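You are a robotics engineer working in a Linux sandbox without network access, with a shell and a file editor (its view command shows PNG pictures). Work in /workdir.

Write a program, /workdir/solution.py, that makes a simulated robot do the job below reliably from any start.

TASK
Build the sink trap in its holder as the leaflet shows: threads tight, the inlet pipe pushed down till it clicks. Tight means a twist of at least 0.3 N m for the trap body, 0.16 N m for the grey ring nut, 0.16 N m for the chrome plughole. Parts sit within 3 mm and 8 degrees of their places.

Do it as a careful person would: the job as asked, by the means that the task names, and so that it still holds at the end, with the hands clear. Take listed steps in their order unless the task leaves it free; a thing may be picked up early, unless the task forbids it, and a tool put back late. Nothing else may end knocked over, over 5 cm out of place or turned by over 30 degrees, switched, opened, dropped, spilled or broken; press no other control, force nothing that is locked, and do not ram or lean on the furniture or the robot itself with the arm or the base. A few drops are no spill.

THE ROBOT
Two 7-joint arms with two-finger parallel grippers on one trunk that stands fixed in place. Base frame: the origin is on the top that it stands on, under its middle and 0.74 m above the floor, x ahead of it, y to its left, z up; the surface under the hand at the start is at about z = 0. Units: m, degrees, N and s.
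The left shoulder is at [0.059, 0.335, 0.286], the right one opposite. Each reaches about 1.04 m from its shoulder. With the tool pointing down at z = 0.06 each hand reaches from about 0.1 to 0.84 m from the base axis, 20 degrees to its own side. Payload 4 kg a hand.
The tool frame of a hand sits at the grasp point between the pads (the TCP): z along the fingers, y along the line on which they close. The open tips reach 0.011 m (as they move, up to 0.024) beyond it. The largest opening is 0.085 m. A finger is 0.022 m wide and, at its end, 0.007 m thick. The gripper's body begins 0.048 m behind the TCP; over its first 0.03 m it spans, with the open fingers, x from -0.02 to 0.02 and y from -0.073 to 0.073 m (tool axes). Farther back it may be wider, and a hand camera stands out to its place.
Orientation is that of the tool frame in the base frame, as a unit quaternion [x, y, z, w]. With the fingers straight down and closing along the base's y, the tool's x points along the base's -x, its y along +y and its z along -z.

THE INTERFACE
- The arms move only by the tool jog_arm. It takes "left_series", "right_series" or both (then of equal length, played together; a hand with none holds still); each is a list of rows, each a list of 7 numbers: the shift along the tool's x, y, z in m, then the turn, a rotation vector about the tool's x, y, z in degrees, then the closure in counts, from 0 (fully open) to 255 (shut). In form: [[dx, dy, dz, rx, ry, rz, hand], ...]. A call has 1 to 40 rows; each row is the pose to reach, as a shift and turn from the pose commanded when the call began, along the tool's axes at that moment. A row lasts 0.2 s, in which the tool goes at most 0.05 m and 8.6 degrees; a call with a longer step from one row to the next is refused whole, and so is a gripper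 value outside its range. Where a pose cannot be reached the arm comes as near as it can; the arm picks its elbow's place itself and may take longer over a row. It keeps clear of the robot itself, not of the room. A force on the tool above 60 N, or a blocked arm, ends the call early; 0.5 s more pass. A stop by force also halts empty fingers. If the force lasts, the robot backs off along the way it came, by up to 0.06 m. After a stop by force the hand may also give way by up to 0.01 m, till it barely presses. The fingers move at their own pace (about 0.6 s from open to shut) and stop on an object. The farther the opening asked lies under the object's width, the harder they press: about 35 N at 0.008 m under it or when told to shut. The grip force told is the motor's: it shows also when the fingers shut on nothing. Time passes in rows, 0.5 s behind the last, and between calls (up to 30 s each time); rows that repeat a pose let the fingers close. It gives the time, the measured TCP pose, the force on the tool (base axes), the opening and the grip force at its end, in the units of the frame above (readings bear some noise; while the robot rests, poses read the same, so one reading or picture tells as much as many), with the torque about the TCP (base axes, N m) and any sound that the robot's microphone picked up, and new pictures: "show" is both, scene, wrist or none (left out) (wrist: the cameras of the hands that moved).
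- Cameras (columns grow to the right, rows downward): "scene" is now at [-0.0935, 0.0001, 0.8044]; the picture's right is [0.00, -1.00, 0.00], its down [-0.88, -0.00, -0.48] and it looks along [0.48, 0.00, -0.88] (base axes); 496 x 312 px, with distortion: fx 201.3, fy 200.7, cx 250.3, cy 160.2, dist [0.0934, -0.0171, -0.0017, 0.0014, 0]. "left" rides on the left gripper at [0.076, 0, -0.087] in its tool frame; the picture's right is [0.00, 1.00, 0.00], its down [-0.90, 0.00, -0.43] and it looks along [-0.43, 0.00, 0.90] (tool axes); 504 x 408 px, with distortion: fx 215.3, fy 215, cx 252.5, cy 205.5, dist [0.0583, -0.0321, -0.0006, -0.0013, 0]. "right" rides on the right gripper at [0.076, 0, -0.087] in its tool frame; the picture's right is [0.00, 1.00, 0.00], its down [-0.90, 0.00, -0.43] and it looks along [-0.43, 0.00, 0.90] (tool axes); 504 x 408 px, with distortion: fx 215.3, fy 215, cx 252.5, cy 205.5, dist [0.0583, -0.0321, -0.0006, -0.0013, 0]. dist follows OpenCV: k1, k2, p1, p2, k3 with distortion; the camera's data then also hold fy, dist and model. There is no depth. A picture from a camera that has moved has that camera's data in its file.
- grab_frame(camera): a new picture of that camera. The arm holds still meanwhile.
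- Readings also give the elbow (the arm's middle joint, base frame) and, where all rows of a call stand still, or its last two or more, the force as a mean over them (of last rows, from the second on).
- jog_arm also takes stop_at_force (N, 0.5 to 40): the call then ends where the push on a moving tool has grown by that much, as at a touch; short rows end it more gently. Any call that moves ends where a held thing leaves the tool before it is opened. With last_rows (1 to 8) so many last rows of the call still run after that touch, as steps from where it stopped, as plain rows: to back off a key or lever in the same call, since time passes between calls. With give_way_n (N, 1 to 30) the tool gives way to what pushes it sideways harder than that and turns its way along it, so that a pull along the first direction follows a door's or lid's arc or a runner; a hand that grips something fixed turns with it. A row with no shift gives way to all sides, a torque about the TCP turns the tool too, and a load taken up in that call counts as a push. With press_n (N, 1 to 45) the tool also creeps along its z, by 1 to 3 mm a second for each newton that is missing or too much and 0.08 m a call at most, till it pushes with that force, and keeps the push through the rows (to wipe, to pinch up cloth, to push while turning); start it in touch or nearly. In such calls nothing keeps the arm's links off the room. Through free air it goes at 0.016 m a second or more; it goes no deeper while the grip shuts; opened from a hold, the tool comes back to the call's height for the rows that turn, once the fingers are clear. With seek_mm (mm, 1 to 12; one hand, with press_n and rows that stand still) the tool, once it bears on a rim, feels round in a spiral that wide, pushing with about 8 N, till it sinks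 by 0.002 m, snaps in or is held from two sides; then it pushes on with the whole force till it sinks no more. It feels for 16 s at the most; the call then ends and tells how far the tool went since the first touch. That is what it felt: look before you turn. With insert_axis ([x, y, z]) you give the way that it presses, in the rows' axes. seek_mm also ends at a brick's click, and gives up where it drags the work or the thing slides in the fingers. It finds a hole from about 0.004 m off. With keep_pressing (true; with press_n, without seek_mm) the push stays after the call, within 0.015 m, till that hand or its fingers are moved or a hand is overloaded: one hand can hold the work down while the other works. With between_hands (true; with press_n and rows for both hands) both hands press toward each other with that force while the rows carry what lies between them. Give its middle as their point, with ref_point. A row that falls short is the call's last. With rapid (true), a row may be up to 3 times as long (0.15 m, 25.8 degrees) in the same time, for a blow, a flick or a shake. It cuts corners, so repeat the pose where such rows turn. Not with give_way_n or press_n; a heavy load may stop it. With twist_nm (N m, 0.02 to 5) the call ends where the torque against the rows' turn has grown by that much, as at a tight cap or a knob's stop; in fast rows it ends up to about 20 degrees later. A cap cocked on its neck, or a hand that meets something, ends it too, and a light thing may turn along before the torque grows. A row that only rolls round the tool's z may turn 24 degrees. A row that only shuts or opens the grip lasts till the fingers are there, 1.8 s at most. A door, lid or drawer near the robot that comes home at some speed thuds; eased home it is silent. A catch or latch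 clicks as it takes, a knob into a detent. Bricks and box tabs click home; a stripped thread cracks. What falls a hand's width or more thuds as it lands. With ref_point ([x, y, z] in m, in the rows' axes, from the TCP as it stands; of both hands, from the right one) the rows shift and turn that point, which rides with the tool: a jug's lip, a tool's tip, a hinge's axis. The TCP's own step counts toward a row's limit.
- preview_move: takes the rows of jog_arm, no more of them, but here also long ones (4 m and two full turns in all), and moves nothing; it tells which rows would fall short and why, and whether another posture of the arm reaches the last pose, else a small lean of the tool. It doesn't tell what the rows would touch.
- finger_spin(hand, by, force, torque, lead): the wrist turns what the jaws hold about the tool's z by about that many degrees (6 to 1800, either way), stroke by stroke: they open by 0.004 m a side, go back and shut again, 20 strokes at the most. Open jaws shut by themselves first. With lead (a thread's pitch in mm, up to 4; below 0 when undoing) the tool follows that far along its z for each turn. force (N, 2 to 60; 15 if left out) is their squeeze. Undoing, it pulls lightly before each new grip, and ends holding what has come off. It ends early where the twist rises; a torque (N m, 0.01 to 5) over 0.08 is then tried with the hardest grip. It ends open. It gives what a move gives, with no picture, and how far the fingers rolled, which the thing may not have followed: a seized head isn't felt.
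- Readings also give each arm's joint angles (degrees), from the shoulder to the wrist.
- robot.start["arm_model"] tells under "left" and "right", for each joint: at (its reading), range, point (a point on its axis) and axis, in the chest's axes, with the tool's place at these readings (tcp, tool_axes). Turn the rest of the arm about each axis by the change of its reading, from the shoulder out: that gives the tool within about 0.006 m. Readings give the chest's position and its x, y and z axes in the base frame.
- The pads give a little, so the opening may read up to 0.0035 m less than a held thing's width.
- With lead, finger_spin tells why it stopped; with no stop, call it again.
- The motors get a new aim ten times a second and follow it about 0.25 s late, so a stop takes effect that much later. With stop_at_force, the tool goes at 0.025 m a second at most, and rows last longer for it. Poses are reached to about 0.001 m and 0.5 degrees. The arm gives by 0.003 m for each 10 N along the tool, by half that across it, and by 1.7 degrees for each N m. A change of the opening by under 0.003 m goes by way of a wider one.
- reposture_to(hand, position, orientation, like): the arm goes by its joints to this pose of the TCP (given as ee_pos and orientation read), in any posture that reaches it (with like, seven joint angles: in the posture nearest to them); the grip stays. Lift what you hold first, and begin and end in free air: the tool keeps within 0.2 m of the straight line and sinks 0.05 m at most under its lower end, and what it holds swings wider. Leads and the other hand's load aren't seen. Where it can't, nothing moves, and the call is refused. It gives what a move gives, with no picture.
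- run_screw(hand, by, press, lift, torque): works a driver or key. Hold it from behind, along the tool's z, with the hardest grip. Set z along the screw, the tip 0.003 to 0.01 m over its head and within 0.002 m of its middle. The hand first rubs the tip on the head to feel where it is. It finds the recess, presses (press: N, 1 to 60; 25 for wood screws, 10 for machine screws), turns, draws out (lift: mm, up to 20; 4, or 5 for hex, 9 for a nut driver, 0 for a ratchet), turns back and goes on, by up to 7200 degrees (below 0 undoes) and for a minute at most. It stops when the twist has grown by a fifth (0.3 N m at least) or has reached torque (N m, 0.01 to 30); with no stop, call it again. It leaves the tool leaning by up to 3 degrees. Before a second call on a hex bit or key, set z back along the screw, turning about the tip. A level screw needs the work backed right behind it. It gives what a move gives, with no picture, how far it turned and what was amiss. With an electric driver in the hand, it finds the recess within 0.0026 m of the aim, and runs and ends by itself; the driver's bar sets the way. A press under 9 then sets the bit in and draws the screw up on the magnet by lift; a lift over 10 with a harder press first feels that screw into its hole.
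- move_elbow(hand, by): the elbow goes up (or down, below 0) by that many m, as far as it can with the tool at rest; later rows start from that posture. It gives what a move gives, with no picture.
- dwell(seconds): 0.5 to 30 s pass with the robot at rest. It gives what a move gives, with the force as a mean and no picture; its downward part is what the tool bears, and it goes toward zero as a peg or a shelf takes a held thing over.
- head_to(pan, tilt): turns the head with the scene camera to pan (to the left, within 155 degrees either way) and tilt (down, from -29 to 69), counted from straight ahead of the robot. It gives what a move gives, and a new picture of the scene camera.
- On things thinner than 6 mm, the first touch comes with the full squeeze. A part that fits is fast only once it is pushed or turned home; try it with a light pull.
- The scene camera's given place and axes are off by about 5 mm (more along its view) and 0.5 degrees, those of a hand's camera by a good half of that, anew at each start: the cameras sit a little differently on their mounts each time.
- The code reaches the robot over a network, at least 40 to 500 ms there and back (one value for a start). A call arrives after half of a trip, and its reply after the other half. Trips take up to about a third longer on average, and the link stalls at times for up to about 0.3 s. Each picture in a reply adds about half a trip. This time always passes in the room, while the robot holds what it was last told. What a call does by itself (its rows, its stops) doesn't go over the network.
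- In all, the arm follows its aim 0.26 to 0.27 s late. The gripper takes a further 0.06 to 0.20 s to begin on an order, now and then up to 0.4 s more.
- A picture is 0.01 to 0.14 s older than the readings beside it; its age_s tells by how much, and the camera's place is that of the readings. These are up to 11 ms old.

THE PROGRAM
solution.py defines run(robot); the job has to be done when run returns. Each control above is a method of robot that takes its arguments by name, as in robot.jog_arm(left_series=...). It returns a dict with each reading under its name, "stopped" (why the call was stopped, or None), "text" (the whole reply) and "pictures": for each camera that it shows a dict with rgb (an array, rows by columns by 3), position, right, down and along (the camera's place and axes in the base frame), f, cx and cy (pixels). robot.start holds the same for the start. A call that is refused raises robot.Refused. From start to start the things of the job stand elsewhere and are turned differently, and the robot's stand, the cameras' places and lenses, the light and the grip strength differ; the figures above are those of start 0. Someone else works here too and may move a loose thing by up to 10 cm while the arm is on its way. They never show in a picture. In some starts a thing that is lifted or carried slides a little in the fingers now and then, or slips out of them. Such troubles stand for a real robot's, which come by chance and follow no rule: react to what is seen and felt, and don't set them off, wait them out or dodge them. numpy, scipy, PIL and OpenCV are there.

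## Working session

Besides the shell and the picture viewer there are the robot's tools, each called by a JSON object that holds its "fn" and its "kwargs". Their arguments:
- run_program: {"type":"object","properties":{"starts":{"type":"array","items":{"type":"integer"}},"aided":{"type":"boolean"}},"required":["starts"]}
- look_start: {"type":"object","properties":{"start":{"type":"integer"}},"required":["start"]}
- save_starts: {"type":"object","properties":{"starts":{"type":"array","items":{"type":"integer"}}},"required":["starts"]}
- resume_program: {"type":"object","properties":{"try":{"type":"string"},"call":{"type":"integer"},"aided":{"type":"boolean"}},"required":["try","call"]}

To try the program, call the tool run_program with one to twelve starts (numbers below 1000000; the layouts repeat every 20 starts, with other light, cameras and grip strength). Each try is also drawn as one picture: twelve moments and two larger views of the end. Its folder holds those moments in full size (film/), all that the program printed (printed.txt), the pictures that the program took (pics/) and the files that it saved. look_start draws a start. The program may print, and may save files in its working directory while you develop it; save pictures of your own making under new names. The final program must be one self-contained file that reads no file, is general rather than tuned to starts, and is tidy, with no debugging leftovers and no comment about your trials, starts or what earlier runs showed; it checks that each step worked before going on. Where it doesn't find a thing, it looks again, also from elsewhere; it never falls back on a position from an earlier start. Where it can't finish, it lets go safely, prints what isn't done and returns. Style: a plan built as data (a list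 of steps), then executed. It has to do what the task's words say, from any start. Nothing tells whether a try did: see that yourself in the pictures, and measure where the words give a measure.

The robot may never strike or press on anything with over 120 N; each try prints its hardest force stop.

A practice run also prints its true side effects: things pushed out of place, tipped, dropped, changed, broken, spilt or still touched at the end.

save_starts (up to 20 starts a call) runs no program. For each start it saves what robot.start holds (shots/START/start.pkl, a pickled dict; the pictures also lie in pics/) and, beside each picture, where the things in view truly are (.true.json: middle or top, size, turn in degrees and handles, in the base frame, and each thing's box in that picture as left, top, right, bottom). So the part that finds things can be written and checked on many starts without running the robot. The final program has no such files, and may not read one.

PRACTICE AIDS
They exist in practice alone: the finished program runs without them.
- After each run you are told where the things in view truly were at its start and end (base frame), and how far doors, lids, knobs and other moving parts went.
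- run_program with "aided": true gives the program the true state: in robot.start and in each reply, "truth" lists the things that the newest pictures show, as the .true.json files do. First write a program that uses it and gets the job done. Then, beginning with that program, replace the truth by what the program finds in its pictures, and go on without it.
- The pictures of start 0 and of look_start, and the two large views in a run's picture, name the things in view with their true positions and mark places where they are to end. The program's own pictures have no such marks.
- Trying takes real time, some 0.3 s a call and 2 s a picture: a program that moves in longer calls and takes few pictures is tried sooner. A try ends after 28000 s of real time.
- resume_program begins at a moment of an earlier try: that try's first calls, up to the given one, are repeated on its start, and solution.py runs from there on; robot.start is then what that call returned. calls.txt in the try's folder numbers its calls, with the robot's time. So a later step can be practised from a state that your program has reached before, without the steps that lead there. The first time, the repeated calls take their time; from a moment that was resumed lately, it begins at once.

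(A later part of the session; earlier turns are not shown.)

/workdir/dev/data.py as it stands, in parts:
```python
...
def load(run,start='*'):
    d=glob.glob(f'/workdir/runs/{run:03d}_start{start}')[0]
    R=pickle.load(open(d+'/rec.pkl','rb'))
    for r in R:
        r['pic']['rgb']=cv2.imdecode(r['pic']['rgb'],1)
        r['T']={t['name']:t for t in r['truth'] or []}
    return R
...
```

```bash
cd /workdir; cat dev/lib1.py; cat dev/e14.py; cat dev/det1.py
```

```text
def yaw_of(R):
    return math.degrees(math.atan2(-R[1,0],-R[0,0]))
class Bot2(Bot):
    def __init__(s,robot,model):
        Bot.__init__(s,robot); s.kin={h:Kin(model,h) for h in ('left','right')}
        s.quiet=False
    def say(s,tag,h):
        L=s.last
        p,R=s.pose(h)
        tilt=np.degrees([R[0,2],R[1,2]])
        if not s.quiet or L['stopped']:
            print(f"{tag} {h[0]} t{L['time']} p{L[h+'_ee_pos']} yaw{s.yaw(h):.1f} tilt{tilt.round(1)} F{L[h+'_contact_force']} T{L[h+'_torque']} g{L[h+'_finger_gap']}/{L[h+'_finger_force']} J{[round(x) for x in L[h+'_joint angles']]}")
        extra=[l for l in L['text'].split('\n') if not l.startswith(('left_','right_','time','chest','head','left joints allow','right joints allow','truth'))]
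        if extra: print('     ',' / '.join(extra))
    def yaw(s,h):
        y=yaw_of(s.pose(h)[1]); q=s.last[h+'_joint angles']
        p=s.pose(h)[0]; sg=1 if h=='right' else -1
        q1=math.degrees(math.atan2(sg*p[1]+0.33,p[0]-0.06))
        guess=sg*(q[6]-180+q1)
        return y+360*round((guess-y)/360)
    def go(s,h,p,yaw=None,grip=None,step=0.04,astep=8.0,fine=0,**kw):
        if grip is not None: s.grip[h]=grip
        if yaw is None: yaw=s.yaw(h)
        while True:
            p0,R0=s.pose(h); y0=s.yaw(h)
            E=Rot.from_matrix(R0@down(y0).T).as_rotvec()
            n=max(1,int(math.ceil(max(np.linalg.norm(np.array(p)-p0)/step,(abs(yaw-y0)+np.degrees(np.linalg.norm(E)))/astep))))
            m=min(n,40,max(1,int(170/max(abs(yaw-y0)/n,1e-6))))
            rows=[]
            for k in range(1,m+1):
                f=k/n; R=Rot.from_rotvec(E*(1-f)).as_matrix()@down(y0+f*(yaw-y0))
                rows.append([float(x) for x in [*(R0.T@(np.array(p)-p0)*f),*Rot.from_matrix(R0.T@R).as_rotvec(degrees=True),s.grip[h]]])
            s.last=s.r.jog_arm(**{h+'_series':rows},**kw); s.say('go',h)
            if m==n or s.last['stopped']: break
        for i in range(fine): s.go(h,p,yaw)
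    def rel(s,h,rows,**kw):
        rr=[[float(x) for x in (list(r)+[0]*6)[:6]]+[float(r[6]) if len(r)>6 else s.grip[h]] for r in rows]
        s.grip[h]=rr[-1][6]
        s.last=s.r.jog_arm(**{h+'_series':rr},**kw); s.say('rel',h)
    def hand(s,h,g,n=1):
        s.grip[h]=g; s.rel(h,[[0]]*n)
    def call(s,name,h,**kw):
        s.last=getattr(s.r,name)(hand=h,**kw); s.say(name,h)
    def posture(s,h,p,R,q0):
        q,e=s.kin[h].ik(np.array(p),R,q0)
        print('ik',q.round(0),round(e,4))
        s.call('reposture_to',h,position=[float(x) for x in p],orientation=[float(x) for x in Rot.from_matrix(R).as_quat()],like=[float(x) for x in q])
    def truth(s,names=None,cam='scene'):
        r=s.r.grab_frame(camera=cam)
        T={t['name']:t for t in r['truth']}
        for n in names or []:
            if n in T: print('   TRUTH',n,T[n]['centre'],'yaw',T[n]['yaw'],'tilt',T[n]['tilt'],T[n]['foot_top_z'], {k:v for k,v in T[n].items() if k not in ('name','centre','yaw','tilt','foot_top_z','size','box')})
            else: print('   TRUTH',n,'not seen')
        return T
def counts(w): return float(np.clip(255*(1-w/0.085),0,255))
def tip(w): return 0.011+0.0572*(math.sqrt(1-((w/2-0.0056)/0.0572)**2)-0.764)
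def observe(b,h,cam,pitch=65):
    sg=1 if h=='right' else -1
    R=down(sg*90,pitch); b.look(h,cam,R)

def axis_of(t):
    q=np.array(t['centre'],float)
    if t['name']=='trap body':
        a=math.radians(t['yaw']); q[:2]-=0.014*np.array([math.cos(a),math.sin(a)])
    return q
def pick(b,h,n,w,ztip,yaw,T,zs=0.14,sq=0.010):
    t=T[n]; p=axis_of(t); top=t['foot_top_z'][1]
    yf=yaw if callable(yaw) else (lambda t: yaw)
    qq=b.quiet; b.quiet=True
    b.go(h,[p[0],p[1],zs],yf(t),grip=counts(w+0.020))
    for k in range(3):
        b.go(h,[p[0],p[1],top+0.03],yf(t))
        t=b.truth([n],h)[n]; q=axis_of(t)
        if np.linalg.norm(q-p)<0.003: break
        p=q
    b.go(h,[p[0],p[1],ztip+tip(w)],yf(t))
    b.hand(h,counts(w-sq),3)
    off=b.pose(h)[0]-np.array([p[0],p[1],t['foot_top_z'][0]])
    b.go(h,[p[0],p[1],zs])
    print('picked',n,b.last[h+'_finger_gap'],b.last[h+'_finger_force'],off[2]); b.quiet=qq
    return off[2]
H=np.array([0.3670,-0.0297])
def screw(b,h,n,w,yaw0,span,thr,maxs=9,press=5):
    qq=b.quiet; b.quiet=True; tot=0
    for k in range(maxs):
        y0=b.yaw(h); z0=b.pose(h)[0][2]
        sp=y0-(yaw0-span); m=max(1,int(round(sp/12)))
        b.rel(h,[[0,0,0,0,0,sp*i/m] for i in range(1,m+1)],press_n=press,twist_nm=thr)
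        tot+=y0-b.yaw(h); L=b.last
        print('stroke',k,'t',L['time'],'tot %.0f'%tot,'p',L[h+'_ee_pos'],'dz %.4f'%(b.pose(h)[0][2]-z0),L[h+'_contact_force'],L[h+'_torque'],L[h+'_finger_gap'])
        b.truth([n],h)
        if L['stopped']: break
        z=b.pose(h)[0][2]
        b.hand(h,counts(w+0.012),1)
        b.go(h,[*H,z],yaw0)
        b.hand(h,counts(w-0.010),2)
    b.quiet=qq
def curve(b,h,n,d=3):
    qq=b.quiet; b.quiet=True
    for k in range(n):
        b.rel(h,[[0,0,0,0,0,d]]*4)
        print(round(b.yaw(h),1),b.last[h+'_torque'][2],end=' | ')
    print(); b.quiet=qq
def run(robot):
    b=Bot2(robot,robot.start); h='right'; o='left'; b.quiet=True
    n='chrome plughole'; b.grip[h]=counts(0.048)
    b.rel(h,[[0,0,0,0,0,12*i] for i in range(1,13)],press_n=5); b.truth([n,'inlet pipe'],h)
    z=b.pose(h)[0][2]
    b.hand(h,counts(0.07),2)
    b.quiet=False
    b.go(h,[*H,z+0.002],-70)
    R=down(-90,88)
    b.move(o,[H[0],H[1]+0.09,0.16],down(-90,75))
    b.move(o,[H[0],H[1]+0.07,0.1465],R)
    b.move(o,[H[0],H[1]+0.07,0.1465],R,grip=counts(0.07))
    b.snap(o,'h0')
    b.move(o,[H[0],H[1]+0.005,0.1465],R,step=0.01,stop_at_force=6)
    b.hand(o,counts(0.039),3); b.truth([n,'inlet pipe','trap bottom'],h)
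    b.snap(o,'h1'); b.snap(h,'h1r'); b.snap('scene','h1s')
    b.rel(o,[[0,0,0.0,-1,0,0],[0,0,0,-2,0,0],[0,0,0,-3,0,0]],ref_point=[0,0,0.005]); b.truth([n,'inlet pipe','trap bottom'],h)
    b.hand(h,counts(0.048),3); b.quiet=True
    for k in range(16):
        b.rel(h,[[0,0,0,0,0,1.5],[0,0,0,0,0,3]]+[[0,0,0,0,0,3]]*3)
        L=b.last
        print(round(b.yaw(h),1),L[h+'_torque'],L[h+'_contact_force'],L[o+'_torque'],L[o+'_contact_force'],round(b.yaw(o),1))
        if L[h+'_torque'][2]>0.45: break
    b.truth([n,'inlet pipe','trap bottom'],h)
import sys; sys.path.insert(0,'/workdir/dev')
from vis import *
import time
def prep(run,s):
    R=load(run,s); T=alltruth(R); M={h:np.zeros(6) for h in ('left','right')}
    S=[mkview(r,M[r['cam']]) for r in R if r['tag']=='survey']
    H=find_things([HOLDER],S,count=3)[HOLDER]; H0=H
    for h in M:
        V=[mkview(r,M[h]) for r in R if r['cam']==h and r['tag']=='holder']
        H=refine(HOLDER,H0,V,ON_TABLE,(8,5,3,2,1.5,1,1),M[h])
    return R,T,M,S,H0,H
if __name__=='__main__':
  for s in range(20,30):
    t=time.time(); R,T,M,S,H0,H=prep(23,s)
    print(s,'holder',H0.foot.round(4),round(H0.yaw,1),round(H0.score,2),H.foot.round(4),round(H.score,2),round(time.time()-t,1)); t=time.time()
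    F=find_things(PARTS,S); out=[]
    for sh in PARTS:
        tp=truepose(sh,T)
        if sh not in F: out.append(sh.name[-4:]+' NONE'); continue
        p=F[sh]; others=[]
        for o in PARTS:
            if o is not sh and (o.paint in('white','grey','chrome','black')): others.append((fit_standing(o,at_height(tp.foot,0.01 if o is RING else 0),S).score,o.name[-4:]))
        out.append(f"{sh.name[-4:]} {np.linalg.norm(p.foot-tp.foot)*1000:.1f} {p.score:.2f}/{max(others)[0]:.2f}{max(others)[1]}"+(f" y{wrap(p.yaw-tp.yaw,sh.period):.0f}" if sh.period else ''))
    print('   ',' | '.join(out),round(time.time()-t,1))
```

View /workdir/start0/pics/000_scene.png

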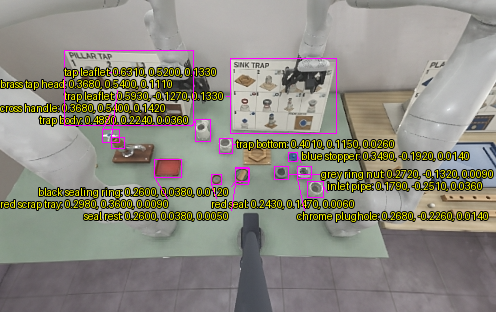

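```bash
cd /workdir; cat tab.py; python3 tab.py | head -120; cat shots/0/pics/*scene.true.json | head -c 3500
```

```text
import json,pickle
names=["trap bottom","black sealing ring","red seal","blue stopper","trap body","grey ring nut","inlet pipe","chrome plughole","trap leaflet"]
allnames=set()
for s in range(20):
    T={}
    for c in ['scene','left','right']:
        for t in json.load(open(f'shots/{s}/pics/000_{c}.true.json'))['things']:
            T[t['name']]=t; allnames.add(t['name'])
    st=pickle.load(open(f'shots/{s}/start.pkl','rb'))
    print(s,' | '.join(f"{n.split()[0][:3]}{n.split()[-1][:3]} {T[n]['centre'][0]:.3f} {T[n]['centre'][1]:+.3f} {T[n]['centre'][2]:.3f} {T[n]['yaw']:+.0f}" if n in T else n+' none' for n in names))
    print('    ',st['head pan, tilt'],st['chest position'],st['left_ee_pos'],st['right_ee_pos'], st['pictures']['scene']['position'], [(n,T[n]['centre']) for n in T if n not in names and n not in ('seal rest',)])
print(allnames)
0 trabot 0.401 +0.115 0.026 -4 | blarin 0.260 +0.038 0.012 -116 | redsea 0.243 +0.147 0.006 -42 | blusto 0.349 -0.192 0.014 +151 | trabod 0.488 +0.224 0.036 -7 | grenut 0.272 -0.132 0.009 -175 | inlpip 0.179 -0.251 0.036 +103 | chrplu 0.268 -0.226 0.014 -169 | tralea 0.593 -0.127 0.133 -93
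     [0.1, 61.6] [0.0001, -0.0, 0.2858] [0.4114, 0.2057, 0.2991] [0.5098, -0.1886, 0.2442] [-9.350e-02  1.000e-04  8.044e-01] [('red scrap tray', [0.298, 0.36, 0.009]), ('cross handle', [0.368, 0.54, 0.142]), ('brass tap head', [0.368, 0.54, 0.111]), ('tap leaflet', [0.631, 0.52, 0.133])]
1 trabot 0.351 +0.223 0.026 -49 | blarin 0.265 +0.072 0.012 -108 | redsea 0.474 +0.116 0.006 -98 | blusto 0.248 -0.192 0.014 -118 | trabod 0.159 +0.050 0.036 +106 | grenut 0.196 -0.072 0.009 +122 | inlpip 0.322 -0.177 0.036 +168 | chrplu 0.473 -0.135 0.014 -149 | tralea 0.631 -0.050 0.133 -91
     [16.0, 68.4] [-0.0, 0.0, 0.2859] [0.5225, 0.2546, 0.2483] [0.4352, -0.1489, 0.3232] [-0.1045  0.0158  0.797 ] [('tap leaflet', [0.631, 0.52, 0.133]), ('cross handle', [0.368, 0.54, 0.142]), ('red scrap tray', [0.298, 0.36, 0.009]), ('brass tap head', [0.368, 0.54, 0.111])]
2 trabot 0.240 -0.005 0.026 -61 | blarin 0.307 +0.116 0.012 -113 | redsea 0.251 +0.250 0.006 +127 | blusto 0.169 -0.222 0.014 -20 | trabod 0.462 +0.202 0.036 +130 | grenut 0.437 +0.079 0.009 -72 | inlpip 0.421 -0.195 0.036 +72 | chrplu 0.306 -0.138 0.014 +151 | tralea 0.631 -0.044 0.133 -90
     [14.3, 62.0] [0.0001, 0.0001, 0.286] [0.4569, 0.2946, 0.2942] [0.4397, -0.1351, 0.2834] [-0.096   0.0163  0.8039] [('cross handle', [0.368, 0.54, 0.142]), ('brass tap head', [0.368, 0.54, 0.111]), ('red scrap tray', [0.298, 0.36, 0.009]), ('tap leaflet', [0.631, 0.52, 0.133])]
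3 trabot 0.255 -0.258 0.026 -80 | blarin 0.320 +0.018 0.012 -119 | redsea 0.373 +0.117 0.006 +158 | blusto 0.258 -0.129 0.014 +97 | trabod 0.134 +0.027 0.036 -127 | grenut 0.369 -0.367 0.009 +171 | inlpip 0.409 -0.253 0.036 -49 | chrplu 0.451 +0.001 0.014 +89 | tralea 0.628 -0.214 0.133 -90
     [-34.0, 68.8] [-0.0001, -0.0002, 0.2859] [0.4562, 0.0588, 0.2439] [0.437, -0.3229, 0.2812] [-0.1125 -0.032   0.7966] [('red scrap tray', [0.298, 0.26, 0.009]), ('cross handle', [0.368, 0.44, 0.142]), ('brass tap head', [0.368, 0.44, 0.111]), ('tap leaflet', [0.632, 0.42, 0.133])]
4 trabot 0.267 -0.034 0.026 +48 | blarin 0.277 +0.110 0.012 -108 | redsea 0.221 +0.262 0.006 +129 | blusto 0.300 -0.292 0.014 -20 | trabod 0.394 +0.122 0.036 +164 | grenut 0.429 -0.160 0.009 +34 | inlpip 0.418 -0.256 0.036 -48 | chrplu 0.174 +0.048 0.014 +79 | tralea 0.627 -0.051 0.133 -90
     [-1.5, 63.1] [-0.0, -0.0, 0.2859] [0.4824, 0.2503, 0.311] [0.4416, -0.1284, 0.2877] [-0.0955 -0.0017  0.8026] [('cross handle', [0.368, 0.54, 0.142]), ('red scrap tray', [0.298, 0.36, 0.009]), ('brass tap head', [0.368, 0.54, 0.111]), ('tap leaflet', [0.631, 0.52, 0.133])]
5 trabot 0.231 -0.194 0.026 +131 | blarin 0.334 +0.064 0.012 -57 | redsea 0.180 -0.027 0.006 -55 | blusto 0.388 -0.328 0.014 +23 | trabod 0.455 +0.192 0.036 -77 | grenut 0.472 -0.053 0.009 +127 | inlpip 0.383 -0.212 0.036 -19 | chrplu 0.349 -0.456 0.014 -111 | tralea 0.632 -0.141 0.133 -91
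     [-21.4, 60.6] [-0.0001, 0.0001, 0.2858] [0.3633, 0.098, 0.3414] [0.3596, -0.2863, 0.331] [-0.0969 -0.0247  0.8056] [('red scrap tray', [0.298, 0.26, 0.009]), ('cross handle', [0.368, 0.44, 0.142]), ('brass tap head', [0.368, 0.44, 0.111])]
6 trabot 0.423 +0.294 0.026 -13 | blarin 0.326 +0.132 0.012 -105 | redsea 0.123 +0.133 0.006 +11 | blusto 0.394 -0.152 0.014 +68 | trabod 0.436 +0.137 0.036 -90 | grenut 0.128 -0.187 0.009 +59 | inlpip 0.355 -0.296 0.036 +177 | chrplu 0.174 -0.012 0.014 +108 | tralea 0.620 -0.145 0.133 -89
     [2.1, 67.7] [0.0, 0.0001, 0.2858] [0.4672, 0.2781, 0.251] [0.4329, -0.1552, 0.3059] [-0.1014  0.0021  0.7977] [('cross handle', [0.368, 0.54, 0.142]), ('red scrap tray', [0.298, 0.36, 0.009]), ('brass tap head', [0.368, 0.54, 0.111]), ('tap leaflet', [0.632, 0.52, 0.133])]
7 trabot 0.161 +0.100 0.026 -21 | blarin 0.282 +0.138 0.012 -69 | redsea 0.226 -0.085 0.006 -107 | blusto 0.443 -0.219 0.014 -153 | trabod 0.403 +0.135 0.036 -105 | grenut 0.398 -0.122 0.009 +71 | inlpip 0.489 -0.082 0.036 -91 | chrplu 0.277 -0.261 0.014 -68 | tralea 0.632 -0.030 0.133 -90
     [-15.3, 68.8] [-0.0001, -0.0002, 0.286] [0.4738, 0.2658, 0.295] [0.4343, -0.151, 0.3387] [-0.1048 -0.0151  0.7966] [('cross handle', [0.368, 0.54, 0.142]), ('brass tap head', [0.368, 0.54, 0.111]), ('red scrap tray', [0.298, 0.36, 0.009]), ('tap leaflet', [0.632, 0.52, 0.133])]
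8 trabot 0.278 -0.146 0.026 -98 | blarin 0.215 +0.176 0.012 -100 | redsea 0.213 +0.291 0.006 +153 | blusto 0.158 -0.293 0.014 +62 | trabod 0.324 +0.170 0.036 +50 | grenut 0.083 +0.111 0.009 -7 | inlpip 0.384 -0.110 0.036 -9 | chrplu 0.000 -0.102 0.014 +12 | tralea 0.532 +0.020 0.133 -90
     [19.8, 68.8] [-0.0001, 0.0, 0.2858] [0.4547, 0.298, 0.2569] [0.4426, -0.1252, 0.2918] [-0.1062  0.0193  0.7966] [('tap leaflet', [0.532, 0.57, 0.133]), ('cross handle', [0.268, 0.59, 0.142]), ('red scrap tray', [0.198, 0.41, 0.009]), ('brass tap head', [0.268, 0.59, 0.111])]
9 trabot 0.228 +0.002 0.026 +122 | blarin 0.335 +0.105 0.012 -123 | redsea 0.460 +0.231 0.006 +135 | blusto 0.118 -0.135 0.014 -98 | trabod 0.455 +0.084 0.036 +150 | grenut 0.272 -0.188 0.009 +79 | inlpip 0.149 -0.265 0.036 +50 | chrplu 0.381 -0.219 0.014 +53 | tralea 0.627 -0.036 0.133 -91
     [-12.0, 63.8] [0.0002, -0.0, 0.2856] [0.4279, 0.168, 0.2605] [0.4293, -0.1642, 0.2885] [-0.0977 -0.0132  0.8019] [('red scrap tray', [0.298, 0.36, 0.009]), ('cross handle', [0.368, 0.54, 0.142]), ('brass tap head', [0.368, 0.54, 0.111]), ('tap leaflet', [0.632, 0.52, 0.133])]
10 trabot 0.409 +0.196 0.026 -72 | blarin 0.221 +0.026 0.012 -100 | redsea 0.306 +0.052 0.006 -79 | blusto 0.357 -0.225 0.014 +70 | trabod 0.304 +0.170 0.036 +99 | grenut 0.288 -0.299 0.009 -88 | inlpip 0.247 -0.059 0.036 -146 | chrplu 0.375 -0.334 0.014 +150 | tralea 0.611 -0.176 0.133 -88
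     [15.0, 51.1] [-0.0, 0.0, 0.2859] [0.3639, 0.2813, 0.3415] [0.4489, -0.0994, 0.2949] [-0.0845  0.0202  0.8176] [('cross handle', [0.368, 0.49, 0.142]), ('brass tap head', [0.368, 0.49, 0.111]), ('red scrap tray', [0.298, 0.31, 0.009]), ('tap leaflet', [0.632, 0.47, 0.133])]
11 trabot 0.368 +0.266 0.026 +152 | blarin 0.338 +0.149 0.012 -77 | redsea 0.144 -0.042 0.006 +89 | blusto 0.146 +0.064 0.014 +173 | trabod 0.243 +0.251 0.036 -109 | grenut 0.419 -0.131 0.009 +140 | inlpip 0.290 -0.108 0.036 +145 | chrplu 0.313 -0.225 0.014 +171 | tralea 0.582 +0.020 0.133 -90
     [-14.7, 58.7] [0.0, -0.0, 0.2857] [0.4783, 0.452, 0.307] [0.4543, -0.0707, 0.2936] [-0.0923 -0.0178  0.8078] [('cross handle', [0.318, 0.59, 0.142]), ('tap leaflet', [0.582, 0.57, 0.133]), ('brass tap head', [0.318, 0.59, 0.111]), ('red scrap tray', [0.248, 0.41, 0.009])]
12 trabot 0.229 +0.085 0.026 +86 | blarin 0.264 -0.011 0.012 -108 | redsea 0.349 +0.018 0.006 +160 | blusto 0.408 -0.254 0.014 -86 | trabod 0.389 +0.151 0.036 +2 | grenut 0.324 -0.254 0.009 +12 | inlpip 0.235 -0.121 0.036 +102 | chrplu 0.379 -0.409 0.014 +123 | tralea 0.600 -0.165 0.133 -88
     [-20.3, 68.8] [-0.0001, 0.0, 0.2857] [0.4296, 0.1641, 0.328] [0.4328, -0.1561, 0.2773] [-0.1063 -0.0199  0.7967] [('cross handle', [0.368, 0.44, 0.142]), ('red scrap tray', [0.298, 0.26, 0.009]), ('brass tap head', [0.368, 0.44, 0.111]), ('tap leaflet', [0.632, 0.42, 0.133])]
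13 trabot 0.405 +0.128 0.026 -173 | blarin 0.348 +0.008 0.012 -98 | redsea 0.423 +0.048 0.006 -180 | blusto 0.199 -0.127 0.014 +176 | trabod 0.156 +0.053 0.036 +142 | grenut 0.283 -0.191 0.009 +0 | inlpip 0.358 -0.289 0.036 -71 | chrplu 0.443 -0.100 0.014 +119 | tralea 0.608 -0.100 0.133 -92
     [-16.5, 59.7] [-0.0, -0.0, 0.2859] [0.4469, 0.1085, 0.2668] [0.4709, -0.2715, 0.3378] [-0.094  -0.0196  0.8067] [('red scrap tray', [0.298, 0.26, 0.009]), ('cross handle', [0.368, 0.44, 0.142]), ('brass tap head', [0.368, 0.44, 0.111]), ('tap leaflet', [0.632, 0.42, 0.133])]
14 trabot 0.357 +0.143 0.026 -109 | blarin 0.278 +0.034 0.012 -75 | redsea 0.386 +0.067 0.006 -84 | blusto 0.236 -0.380 0.014 +11 | trabod 0.418 -0.021 0.036 +4 | grenut 0.344 -0.199 0.009 -107 | inlpip 0.187 -0.128 0.036 +152 | chrplu 0.187 -0.215 0.014 +155 | tralea 0.582 -0.080 0.133 -90
     [-27.2, 66.6] [0.0002, 0.0001, 0.2859] [0.4969, 0.2205, 0.2526] [0.4925, -0.2302, 0.2711] [-0.1065 -0.0275  0.7989] [('tap leaflet', [0.582, 0.47, 0.133]), ('cross handle', [0.318, 0.49, 0.142]), ('brass tap head', [0.318, 0.49, 0.111]), ('red scrap tray', [0.248, 0.31, 0.009])]
15 trabot 0.418 +0.181 0.026 -158 | blarin 0.293 +0.131 0.012 -85 | redsea 0.214 +0.028 0.006 +18 | blusto 0.276 -0.103 0.014 -69 | trabod 0.382 +0.290 0.036 +174 | grenut 0.164 +0.151 0.009 +104 | inlpip 0.444 -0.085 0.036 -97 | chrplu 0.064 -0.094 0.014 +28 | tralea 0.628 +0.019 0.133 -91
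     [19.1, 63.6] [0.0, 0.0001, 0.2859] [0.552, 0.4353, 0.2597] [0.3726, -0.0511, 0.339] [-0.0995  0.0209  0.8021] [('tap leaflet', [0.632, 0.57, 0.133]), ('brass tap head', [0.368, 0.59, 0.111]), ('red scrap tray', [0.298, 0.41, 0.009])]
16 trabot 0.247 -0.054 0.026 +103 | blarin 0.281 +0.106 0.012 -95 | redsea 0.216 +0.248 0.006 -75 | blusto 0.371 -0.158 0.014 -8 | trabod 0.392 +0.218 0.036 +65 | grenut 0.451 -0.059 0.009 +140 | inlpip 0.199 -0.252 0.036 -64 | chrplu 0.294 -0.371 0.014 -60 | tralea 0.622 -0.028 0.133 -93
     [-7.9, 63.2] [0.0, -0.0, 0.2858] [0.4766, 0.2613, 0.245] [0.4343, -0.1517, 0.3022] [-0.0962 -0.0089  0.8025] [('red scrap tray', [0.298, 0.36, 0.009]), ('cross handle', [0.368, 0.54, 0.142]), ('brass tap head', [0.368, 0.54, 0.111]), ('tap leaflet', [0.631, 0.52, 0.133])]
17 trabot 0.194 -0.201 0.026 -52 | blarin 0.277 +0.137 0.012 -80 | redsea 0.323 +0.216 0.006 -11 | blusto 0.364 -0.293 0.014 +3 | trabod 0.406 +0.097 0.036 -37 | grenut 0.443 -0.146 0.009 +44 | inlpip 0.246 -0.034 0.036 +175 | chrplu 0.463 -0.264 0.014 +125 | tralea 0.631 -0.035 0.133 -89
     [-20.5, 52.7] [0.0001, -0.0, 0.2859] [0.4137, 0.2006, 0.2898] [0.5002, -0.2123, 0.2926] [-0.0882 -0.0268  0.8155] [('red scrap tray', [0.298, 0.36, 0.009]), ('cross handle', [0.368, 0.54, 0.142]), ('brass tap head', [0.368, 0.54, 0.111]), ('tap leaflet', [0.631, 0.52, 0.133])]
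18 trabot 0.425 -0.234 0.026 -14 | blarin 0.173 -0.018 0.012 -124 | redsea 0.274 +0.055 0.006 +75 | blusto 0.302 -0.168 0.014 +80 | trabod 0.331 +0.158 0.036 -152 | grenut 0.198 -0.279 0.009 +55 | inlpip 0.332 -0.262 0.036 -108 | chrplu 0.449 -0.008 0.014 -78 | tralea 0.625 -0.059 0.133 -91
     [-6.3, 67.0] [-0.0, -0.0002, 0.286] [0.5377, 0.0781, 0.3276] [0.4776, -0.3879, 0.2944] [-0.1007 -0.0066  0.7984] [('dark peg', [0.258, -0.668, 0.065]), ('pale dowel', [0.208, -0.618, 0.049])]
19 trabot 0.411 -0.163 0.026 +13 | blarin 0.237 +0.072 0.012 -80 | redsea 0.142 +0.168 0.006 -87 | blusto 0.213 -0.045 0.014 +82 | trabod 0.362 +0.111 0.036 +43 | grenut 0.115 +0.008 0.009 +63 | inlpip 0.265 -0.286 0.036 +28 | chrplu 0.195 -0.135 0.014 -52 | tralea 0.576 -0.029 0.133 -90
     [8.0, 68.8] [-0.0, -0.0002, 0.2858] [0.4364, 0.1449, 0.2816] [0.3701, -0.2735, 0.3414] [-0.1033  0.0079  0.7966] [('red scrap tray', [0.248, 0.31, 0.009]), ('cross handle', [0.318, 0.49, 0.142]), ('tap leaflet', [0.582, 0.47, 0.133]), ('brass tap head', [0.318, 0.49, 0.111])]
{'trap leaflet', 'chrome plughole', 'trap bottom', 'seal rest', 'pale dowel', 'grey ring nut', 'inlet pipe', 'dark peg', 'brass tap head', 'blue stopper', 'black sealing ring', 'red scrap tray', 'cross handle', 'red seal', 'tap leaflet', 'trap body'}
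{"time_s": 0.0, "things": [{"name": "trap bottom", "centre": [0.401, 0.115, 0.026], "size": [0.058, 0.058, 0.052], "yaw": -4.0, "tilt": 0, "foot_top_z": [0.0, 0.052], "box": [219, 138, 232, 153]}, {"name": "black sealing ring", "centre": [0.26, 0.038, 0.012], "size": [0.06, 0.06, 0.004], "yaw": -116.0, "tilt": 0, "foot_top_z": [0.01, 0.014], "box": [235, 168, 249, 181]}, {"name": "red seal", "centre": [0.243, 0.147, 0.006], "size": [0.04, 0.04, 0.011], "yaw": -42.0, "tilt": 0, "foot_top_z": [0.0, 0.011], "box": [211, 174, 221, 184]}, {"name": "blue stopper", "centre": [0.349, -0.192, 0.014], "size": [0.042, 0.042, 0.028], "yaw": 151.0, "tilt": 0, "foot_top_z": [0.0, 0.028], "box": [288, 152, 297, 161]}, {"name": "trap body", "centre": [0.488, 0.224, 0.036], "size": [0.088, 0.06, 0.072], "yaw": -7.0, "tilt": 0, "foot_top_z": [0.0, 0.072], "box": [195, 119, 210, 141]}, {"name": "grey ring nut", "centre": [0.272, -0.132, 0.009], "size": [0.057, 0.057, 0.018], "yaw": -175.0, "tilt": 0, "foot_top_z": [0.0, 0.018], "box": [274, 166, 288, 179]}, {"name": "inlet pipe", "centre": [0.179, -0.251, 0.036], "size": [0.049, 0.049, 0.072], "yaw": 103.0, "tilt": 0, "foot_top_z": [0.0, 0.072], "box": [307, 181, 323, 197]}, {"name": "chrome plughole", "centre": [0.268, -0.226, 0.014], "size": [0.059, 0.059, 0.027], "yaw": -169.0, "tilt": 0, "foot_top_z": [0.0, 0.027], "box": [297, 166, 311, 178]}, {"name": "trap leaflet", "centre": [0.593, -0.127, 0.133], "size": [0.42, 0.193, 0.265], "yaw": -93.0, "tilt": 0, "foot_top_z": [0.0, 0.265], "box": [230, 58, 336, 133]}, {"name": "red scrap tray", "centre": [0.298, 0.36, 0.009], "size": [0.1, 0.08, 0.018], "yaw": -90.0, "tilt": 0, "foot_top_z": [0.0, 0.018], "box": [154, 159, 181, 177]}, {"name": "seal rest", "centre": [0.26, 0.038, 0.005], "size":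 [0.024, 0.076, 0.01], "yaw": -116.0, "tilt": 0, "foot_top_z": [0.0, 0.01], "box": [235, 167, 248, 184]}, {"name": "cross handle", "centre": [0.368, 0.54, 0.142], "size": [0.056, 0.056, 0.019], "yaw": -90.0, "tilt": 0, "foot_top_z": [0.132, 0.151], "box": [102, 129, 119, 142]}, {"name": "brass tap head", "centre": [0.368, 0.54, 0.111], "size": [0.038, 0.038, 0.062], "yaw": -90.0, "tilt": 0, "foot_top_z": [0.08, 0.142], "box": [111, 137, 124, 148]}, {"name": "tap leaflet", "centre": [0.631, 0.52, 0.133], "size": [0.42, 0.193, 0.265], "yaw": -90.0, "tilt": 0, "foot_top_z": [0.0, 0.265], "box": [64, 50, 193, 125]}]}
```

```bash
cd /workdir; python3 - <<'E'
import pickle
st=pickle.load(open('shots/0/start.pkl','rb'))
print(st.keys())
for j in st['arm_model']['right']['joints'] if isinstance(st['arm_model']['right'],dict) and 'joints' in st['arm_model']['right'] else st['arm_model']['right']: print(j)
print(st['text'][:1500])
E
cat dev/s3.py; cat runs/024_start28/printed.txt | cut -c1-400 | head -30; cat build.sh 2>/dev/null
```

```text
dict_keys(['stopped', 'text', 'time', 'left_ee_pos', 'left_orientation', 'left_contact_force', 'left_torque', 'left_finger_gap', 'left_finger_force', 'left_joint angles', 'left_elbow', 'right_ee_pos', 'right_orientation', 'right_contact_force', 'right_torque', 'right_finger_gap', 'right_finger_force', 'right_joint angles', 'right_elbow', 'chest position', 'chest axes', 'head pan, tilt', 'pictures', 'arm_model'])
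at
range
point
axis
slides
tcp
tool_axes
time: 0.0
left_ee_pos: [0.4114, 0.2057, 0.2991]
left_orientation: [0.0, 1.0, 0.0, 0.0]
left_contact_force: [0.2, 0.6, 0.6]
left_torque: [-0.02, 0.01, -0.04]
left_finger_gap: 0.085
left_finger_force: 0.1
left_joint angles: [-5.5, 12.0, -30.4, 96.3, 6.3, 73.4, 153.8]
left_elbow: [0.1441, 0.346, 0.698]
right_ee_pos: [0.5098, -0.1886, 0.2442]
right_orientation: [0.0, 1.0, 0.0, 0.001]
right_contact_force: [-0.6, -0.7, 0.9]
right_torque: [-0.01, -0.03, 0.03]
right_finger_gap: 0.0854
right_finger_force: 0.2
right_joint angles: [-11.5, 32.7, -47.4, 85.0, 24.6, 73.1, 141.4]
right_elbow: [0.276, -0.3823, 0.6431]
chest position: [0.0001, -0.0, 0.2858]
chest axes: [[1.0, 0.0004, 0.0], [-0.0004, 1.0, 0.0], [0.0, 0.0, 1.0]]
head pan, tilt: [0.1, 61.6]
def run(robot):
    link=Link(robot); arms=[Arm(link,'left'),Arm(link,'right')]
    for a in arms:
        a.move(at_height(a.position,0.38))
        a.straighten(np.array([0.25,0.62*a.side,0.38]),150*a.side)
    for a in arms:
        a.move([0.32,0.05*a.side,0.26],a.yaw_for_roll(np.array([0.32,0.05*a.side,0]),0))
        for t in [(0.0,-0.102),(0.083,0.111),(0.115,0.008),(0.064,-0.094),(0.134,0.027),(0.158,-0.293),(0.149,-0.265),(0.236,-0.38),(0.128,-0.187),(0.213,0.291)]:
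            out=[]
            p=np.array([*t,0.025])
            if a.stretch(p,0)<0.22 : continue
            for yaw in range(0,360,30):
                if abs(a.roll(p,yaw))>150: continue
                poses=a.path(at_height(p,0.24),yaw,0,0.06)+[(at_height(p,z),tool_axes(yaw)) for z in (0.18,0.12,0.07,0.025)]
                r=robot.preview_move(**{a.name+'_series':[[float(v) for v in row]+[0] for row in a.rows_for(poses)]})
                f=r.get(a.name+' hand would fall short')
                out.append(f"{yaw}:"+('ok' if not f else f"[{len(poses)}]"+f[:f.find('(')].replace(' ','')+f[f.find(':',5)+1:f.find('short by')][:40]+f[f.find('short by')+8:f.find('short by')+15]))
            print(a.name,t,round(a.stretch(p,0),3),' '.join(out))
        if a.side==1: print({k:v for k,v in r.items() if k!='truth'})
        a.move([0.25,0.62*a.side,0.38],150*a.side)
left (0.0, -0.102) 0.444 0:[22]row22 the arm would meet the robot's body;  0.035  30:ok 60:ok 90:ok 120:ok 150:[10]row10 the arm would meet the robot's body;  0.032  180:[11]row11 the arm would meet the robot's body;  0.035  210:[15]row15 the arm would meet the robot's body;  0.021  300:[30]row25,26,27,28,29,30 the arm would meet the robot's body;  0.0 m  330:ok
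left (0.083, 0.111) 0.23 0:[22]row22 joint 4 at its end (1 is at the shoulde 0.012  30:[18]row18 joint 4 at its end (1 is at the shoulde 0.031  60:[14]row14 joint 4 at its end (1 is at the shoulde 0.022  90:[10]row10 joint 4 at its end (1 is at the shoulde 0.031  120:[9]row9 joint 4 at its end (1 is at the shoulde 0.012  150:[9]row9 joint 4 at its end (1 is at the shoulde 0.012  180:[11]row11 join
left (0.115, 0.008) 0.335 0:ok 30:ok 60:ok 90:ok 120:ok 150:ok 180:ok 210:ok 240:ok 330:ok
left (0.064, -0.094) 0.432 0:ok 30:ok 60:ok 90:ok 120:ok 150:ok 180:ok 210:[15]row15 the arm would meet the robot's body;  0.007  240:ok 330:ok
left (0.134, 0.027) 0.321 0:ok 30:ok 60:ok 90:ok 120:ok 150:ok 180:ok 210:ok 240:ok 330:ok
left (0.158, -0.293) 0.638 0:[22]row16,17,18,19,20,21,22 the arm would meet the other arm;  0.007  30:[18]row13,14,15,16,17,18 the arm would meet the other arm;  0.027  60:[14]row11,12,13,14 the arm would meet the other arm;  0.048  90:[11]row7,8,9,10,11 the arm would meet the other arm;  0.038  120:[11]row7,8,9,10,11 the arm would meet the other arm;  0.046  150:[11]row7,8,9,10,11 the arm would m
left (0.149, -0.265) 0.609 0:[22]row19,20,21,22 the arm would meet the other arm;  0.06 m 30:[18]row13,14,15,16,17,18 the arm would meet the other arm;  0.015  60:[14]row10,11,12,13,14 the arm would meet the other arm;  0.032  90:[11]row7,8,9,10,11 the arm would meet the other arm;  0.011  120:[11]row7,8,9,10,11 the arm would meet the other arm;  0.036  150:[11]row7,8,9,10,11 the arm would meet th
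left (0.236, -0.38) 0.738 0:[22]row17,18,19,20 joint 4 at its end (1 is at the shoulde 0.024  30:[18]row13,14,15,16 joint 4 at its end (1 is at the shoulde 0.02 m 60:[14]row9,10,11,12 joint 4 at its end (1 is at the shoulde 0.004  90:[12]row8,9,10 joint 4 at its end (1 is at the shoulde 0.05 m 120:[12]row8,9,10 joint 4 at its end (1 is at the shoulde 0.05 m 150:[12]row8,9,10 joint 4 at its end (1 
left (0.128, -0.187) 0.529 0:ok 30:ok 60:[14]row11,12,13,14 the arm would meet the other arm;  0.04 m 90:ok 120:ok 150:ok 180:ok 210:ok 240:ok 330:ok
{'stopped': None, 'text': 'every row is in reach', 'every row is in reach': '', 'pictures': {}}
right (0.0, -0.102) 0.245 0:[22]row22 the arm would meet the robot's body;  0.034  30:ok 60:ok 150:[15]row15 the arm would meet the robot's body;  0.024  180:[11]row11 the arm would meet the robot's body;  0.033  210:ok 240:ok 270:[10]row9,10 the arm would meet the robot's body;  0.052  300:[14]row11,12,13,14 the arm would meet the robot's body;  0.024  330:ok
right (0.083, 0.111) 0.449 0:ok 30:ok 120:ok 150:ok 180:ok 210:ok 240:ok 270:ok 300:ok 330:ok
right (0.115, 0.008) 0.351 0:ok 30:ok 120:ok 150:ok 180:ok 210:ok 240:ok 270:ok 300:ok 330:ok
right (0.064, -0.094) 0.246 0:ok 30:ok 120:ok 150:ok 180:ok 210:ok 240:ok 270:ok 300:ok 330:ok
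right (0.134, 0.027) 0.373 0:ok 30:ok 120:ok 150:ok 180:ok 210:ok 240:ok 270:ok 300:ok 330:ok
right (0.213, 0.291) 0.646 0:[22]row19,20,21,22 the arm would meet the other arm;  0.04 m 30:ok 120:ok 150:ok 180:ok 210:ok 240:ok 270:ok 300:ok 330:[18]row15,16,17,18 the arm would meet the other arm;  0.027 
```

```bash
cd /workdir; cat dev/e12.py dev/e13.py | head -80; tail -n 30 runs/016_start0/printed.txt | cut -c1-330
```

```text
def run(robot):
    b=Bot2(robot,robot.start); h='right'; b.quiet=True
    print({k:v for k,v in b.last.items() if not k.startswith(('left_','right_','chest','head','text','truth','pictures'))})
    n='chrome plughole'
    T={n:{'name':n,'centre':[0.268,-0.226,0.014],'foot_top_z':[0,0.027]},'blue stopper':{'name':'blue stopper','centre':[0.349,-0.192,0.014],'foot_top_z':[0,0.028]}}
    b.hand('left',counts(0.07),2)
    b.go('left',[*H,0.25]); b.truth(['inlet pipe'],'left')
    b.grip['left']=0
    b.go('left',[0.36,0.3,0.3],270)
    b.move('right',[0.365,-0.2,0.28],down(90,65))
    b.move('right',[0.365,-0.25,0.28],down(90,0))
    b.go('right',[0.36,-0.2,0.25],-90)
    b.move('left',[0.365,0.14,0.28],down(-90,65))
    observe(b,'left',[0.367,0.15,0.175])
    dz=pick(b,h,n,0.058,0.016,-90,T,zs=0.21)
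    b.quiet=False
    b.go(h,[*H,0.21],-40)
    b.go(h,[*H,dz+0.164],-40); b.snap('left','n0'); b.snap(h,'n0w'); b.truth([n],h)
    b.rel(h,[[0,0,0.03]],stop_at_force=4); b.snap('left','n1'); b.truth([n],h)
    b.rel(h,[[0]]*3,press_n=5); b.truth([n],h)
    screw(b,h,n,0.058,-40,180,0.2)
    curve(b,h,9,3); b.truth([n,'inlet pipe','grey ring nut','trap body'],h)
    b.hand(h,counts(0.075),2)
    b.go(h,[*H,0.24]); b.snap('left','n2'); b.snap(h,'n2w')
    n='blue stopper'
    dz=pick(b,h,n,0.013,0.016,-90,T,zs=0.23)
    b.go(h,[*H,0.23],-90)
    b.go(h,[*H,dz+0.173],-90); b.snap('left','s0'); b.snap(h,'s0w'); b.truth([n],h)
    b.rel(h,[[0,0,0.03]],stop_at_force=4); b.snap('left','s1'); b.truth([n],h)
    b.rel(h,[[0]]*3,press_n=10); b.truth([n],h)
    b.hand(h,counts(0.03),2)
    b.go(h,[*H,0.25]); b.snap('left','s2'); b.snap(h,'s2w'); b.truth([n],h)
def run(robot):
    b=Bot2(robot,robot.start); h='right'; b.quiet=True
    n='chrome plughole'; b.grip[h]=counts(0.048)
    b.rel(h,[[0,0,0,0,0,12*i] for i in range(1,11)],press_n=5); b.truth([n,'inlet pipe'],h)
    for k in range(24):
        b.rel(h,[[0,0,0,0,0,1.25],[0,0,0,0,0,2.5]]+[[0,0,0,0,0,2.5]]*3)
        L=b.last
        print(round(b.yaw(h),1),L[h+'_torque'],L[h+'_contact_force'])
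    b.truth([n,'inlet pipe'],h)
   TRUTH inlet pipe [0.179, -0.251, 0.036] yaw 103.0 tilt 0 [0.0, 0.072] {}
picked inlet pipe 0.0487 29.6 0.0803
go l t362.8 p[0.2297, -0.1008, 0.2406] yaw120.1 tilt[-0.1  0.5] F[-0.4, 0.4, -0.6] T[0.01, 0.0, 0.0] g0.0487/30.2 J[52, 27, -25, 87, 12, 69, -19]
go l t364.7 p[0.3668, -0.0291, 0.239] yaw90.2 tilt[ 0.1 -0.2] F[-0.1, 1.1, -0.5] T[0.05, -0.01, 0.01] g0.0487/30.4 J[28, 29, -33, 86, 17, 70, 26]
go r t367.3 p[0.3596, -0.3202, 0.3001] yaw-270.0 tilt[ 0.  -0.2] F[-0.7, -0.9, 0.2] T[-0.03, -0.02, -0.01] g0.0853/0.1 J[20, 0, 18, 108, 0, 72, -92]
move r t369.9 p[0.3651, -0.1997, 0.2805] yaw-269.8 tilt[-0.2 51.9] F[0.6, 0.3, 0.5] T[0.0, 0.0, -0.01] g0.0853/0.1 J[-6, 24, 27, 124, -58, 92, -24]
move r t372.3 p[0.3677, -0.0982, 0.2035] yaw-270.2 tilt[ 0. 52.] F[-0.6, 1.0, -0.8] T[0.02, 0.0, -0.01] g0.0853/0.1 J[5, 34, 19, 132, -76, 79, -13]
go l t373.3 p[0.3678, -0.0306, 0.2172] yaw89.7 tilt[-0.3  0.3] F[-0.1, 0.1, -0.8] T[0.03, -0.03, 0.02] g0.0487/30.1 J[29, 31, -33, 87, 18, 67, 26]
   TRUTH inlet pipe [0.368, -0.031, 0.173] yaw 42.0 tilt 1 [0.137, 0.21] {}
rel l t377.5 p[0.3677, -0.0305, 0.1681] yaw89.7 tilt[-0.3  0.3] F[1.5, -0.4, -0.1] T[0.03, -0.02, 0.0] g0.0487/30.3 J[30, 34, -31, 92, 20, 60, 24]
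   TRUTH inlet pipe [0.367, -0.031, 0.124] yaw 42.0 tilt 1 [0.088, 0.16] {}
[0.368, -0.0305, 0.1676] [1.0, 0.9, 3.3]    TRUTH inlet pipe [0.368, -0.031, 0.124] yaw 42.0 tilt 1 [0.087, 0.16] {}
      heard: snap
[0.3685, -0.0306, 0.1668] [0.1, 2.5, 5.0]    TRUTH inlet pipe [0.368, -0.031, 0.123] yaw 42.0 tilt 1 [0.086, 0.159] {}
[0.3684, -0.0306, 0.1668] [0.4, 2.6, 6.4]    TRUTH inlet pipe [0.368, -0.031, 0.123] yaw 42.0 tilt 1 [0.086, 0.159] {}
[0.3684, -0.0308, 0.1668] [-0.7, 2.2, 11.6]    TRUTH inlet pipe [0.368, -0.031, 0.123] yaw 42.0 tilt 1 [0.086, 0.159] {}
[0.3685, -0.0306, 0.1667] [-0.2, 2.6, 15.0]    TRUTH inlet pipe [0.368, -0.031, 0.123] yaw 42.0 tilt 1 [0.086, 0.159] {}
[0.3687, -0.0316, 0.1668] [-1.3, 3.2, 17.8]    TRUTH inlet pipe [0.369, -0.032, 0.123] yaw 42.0 tilt 1 [0.086, 0.159] {}
[0.3692, -0.0321, 0.1664] [-2.0, 3.4, 21.2]    TRUTH inlet pipe [0.369, -0.032, 0.123] yaw 42.0 tilt 1 [0.086, 0.159] {}
[0.369, -0.0317, 0.1645] [-1.9, 2.7, 22.4]    TRUTH inlet pipe [0.369, -0.032, 0.123] yaw 42.0 tilt 1 [0.086, 0.159] {}
[0.3689, -0.0317, 0.1638] [-2.3, 3.9, 24.3]    TRUTH inlet pipe [0.369, -0.031, 0.123] yaw 42.0 tilt 1 [0.086, 0.159] {}
[0.3689, -0.0317, 0.1636] [-2.2, 3.7, 27.8]    TRUTH inlet pipe [0.369, -0.031, 0.123] yaw 42.0 tilt 1 [0.086, 0.159] {}
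[0.3691, -0.0319, 0.1634] [-2.8, 5.1, 31.0]    TRUTH inlet pipe [0.369, -0.032, 0.123] yaw 42.0 tilt 1 [0.086, 0.159] {}
[0.3691, -0.0323, 0.1633] [-3.9, 5.4, 34.2]    TRUTH inlet pipe [0.369, -0.032, 0.123] yaw 42.0 tilt 1 [0.086, 0.159] {}
[0.3691, -0.032, 0.1625] [-4.7, 5.2, 36.7]    TRUTH inlet pipe [0.369, -0.032, 0.123] yaw 42.0 tilt 1 [0.086, 0.159] {}
[0.3692, -0.0324, 0.1625] [-3.9, 6.5, 40.3]    TRUTH inlet pipe [0.369, -0.032, 0.123] yaw 42.0 tilt 1 [0.086, 0.159] {}
```

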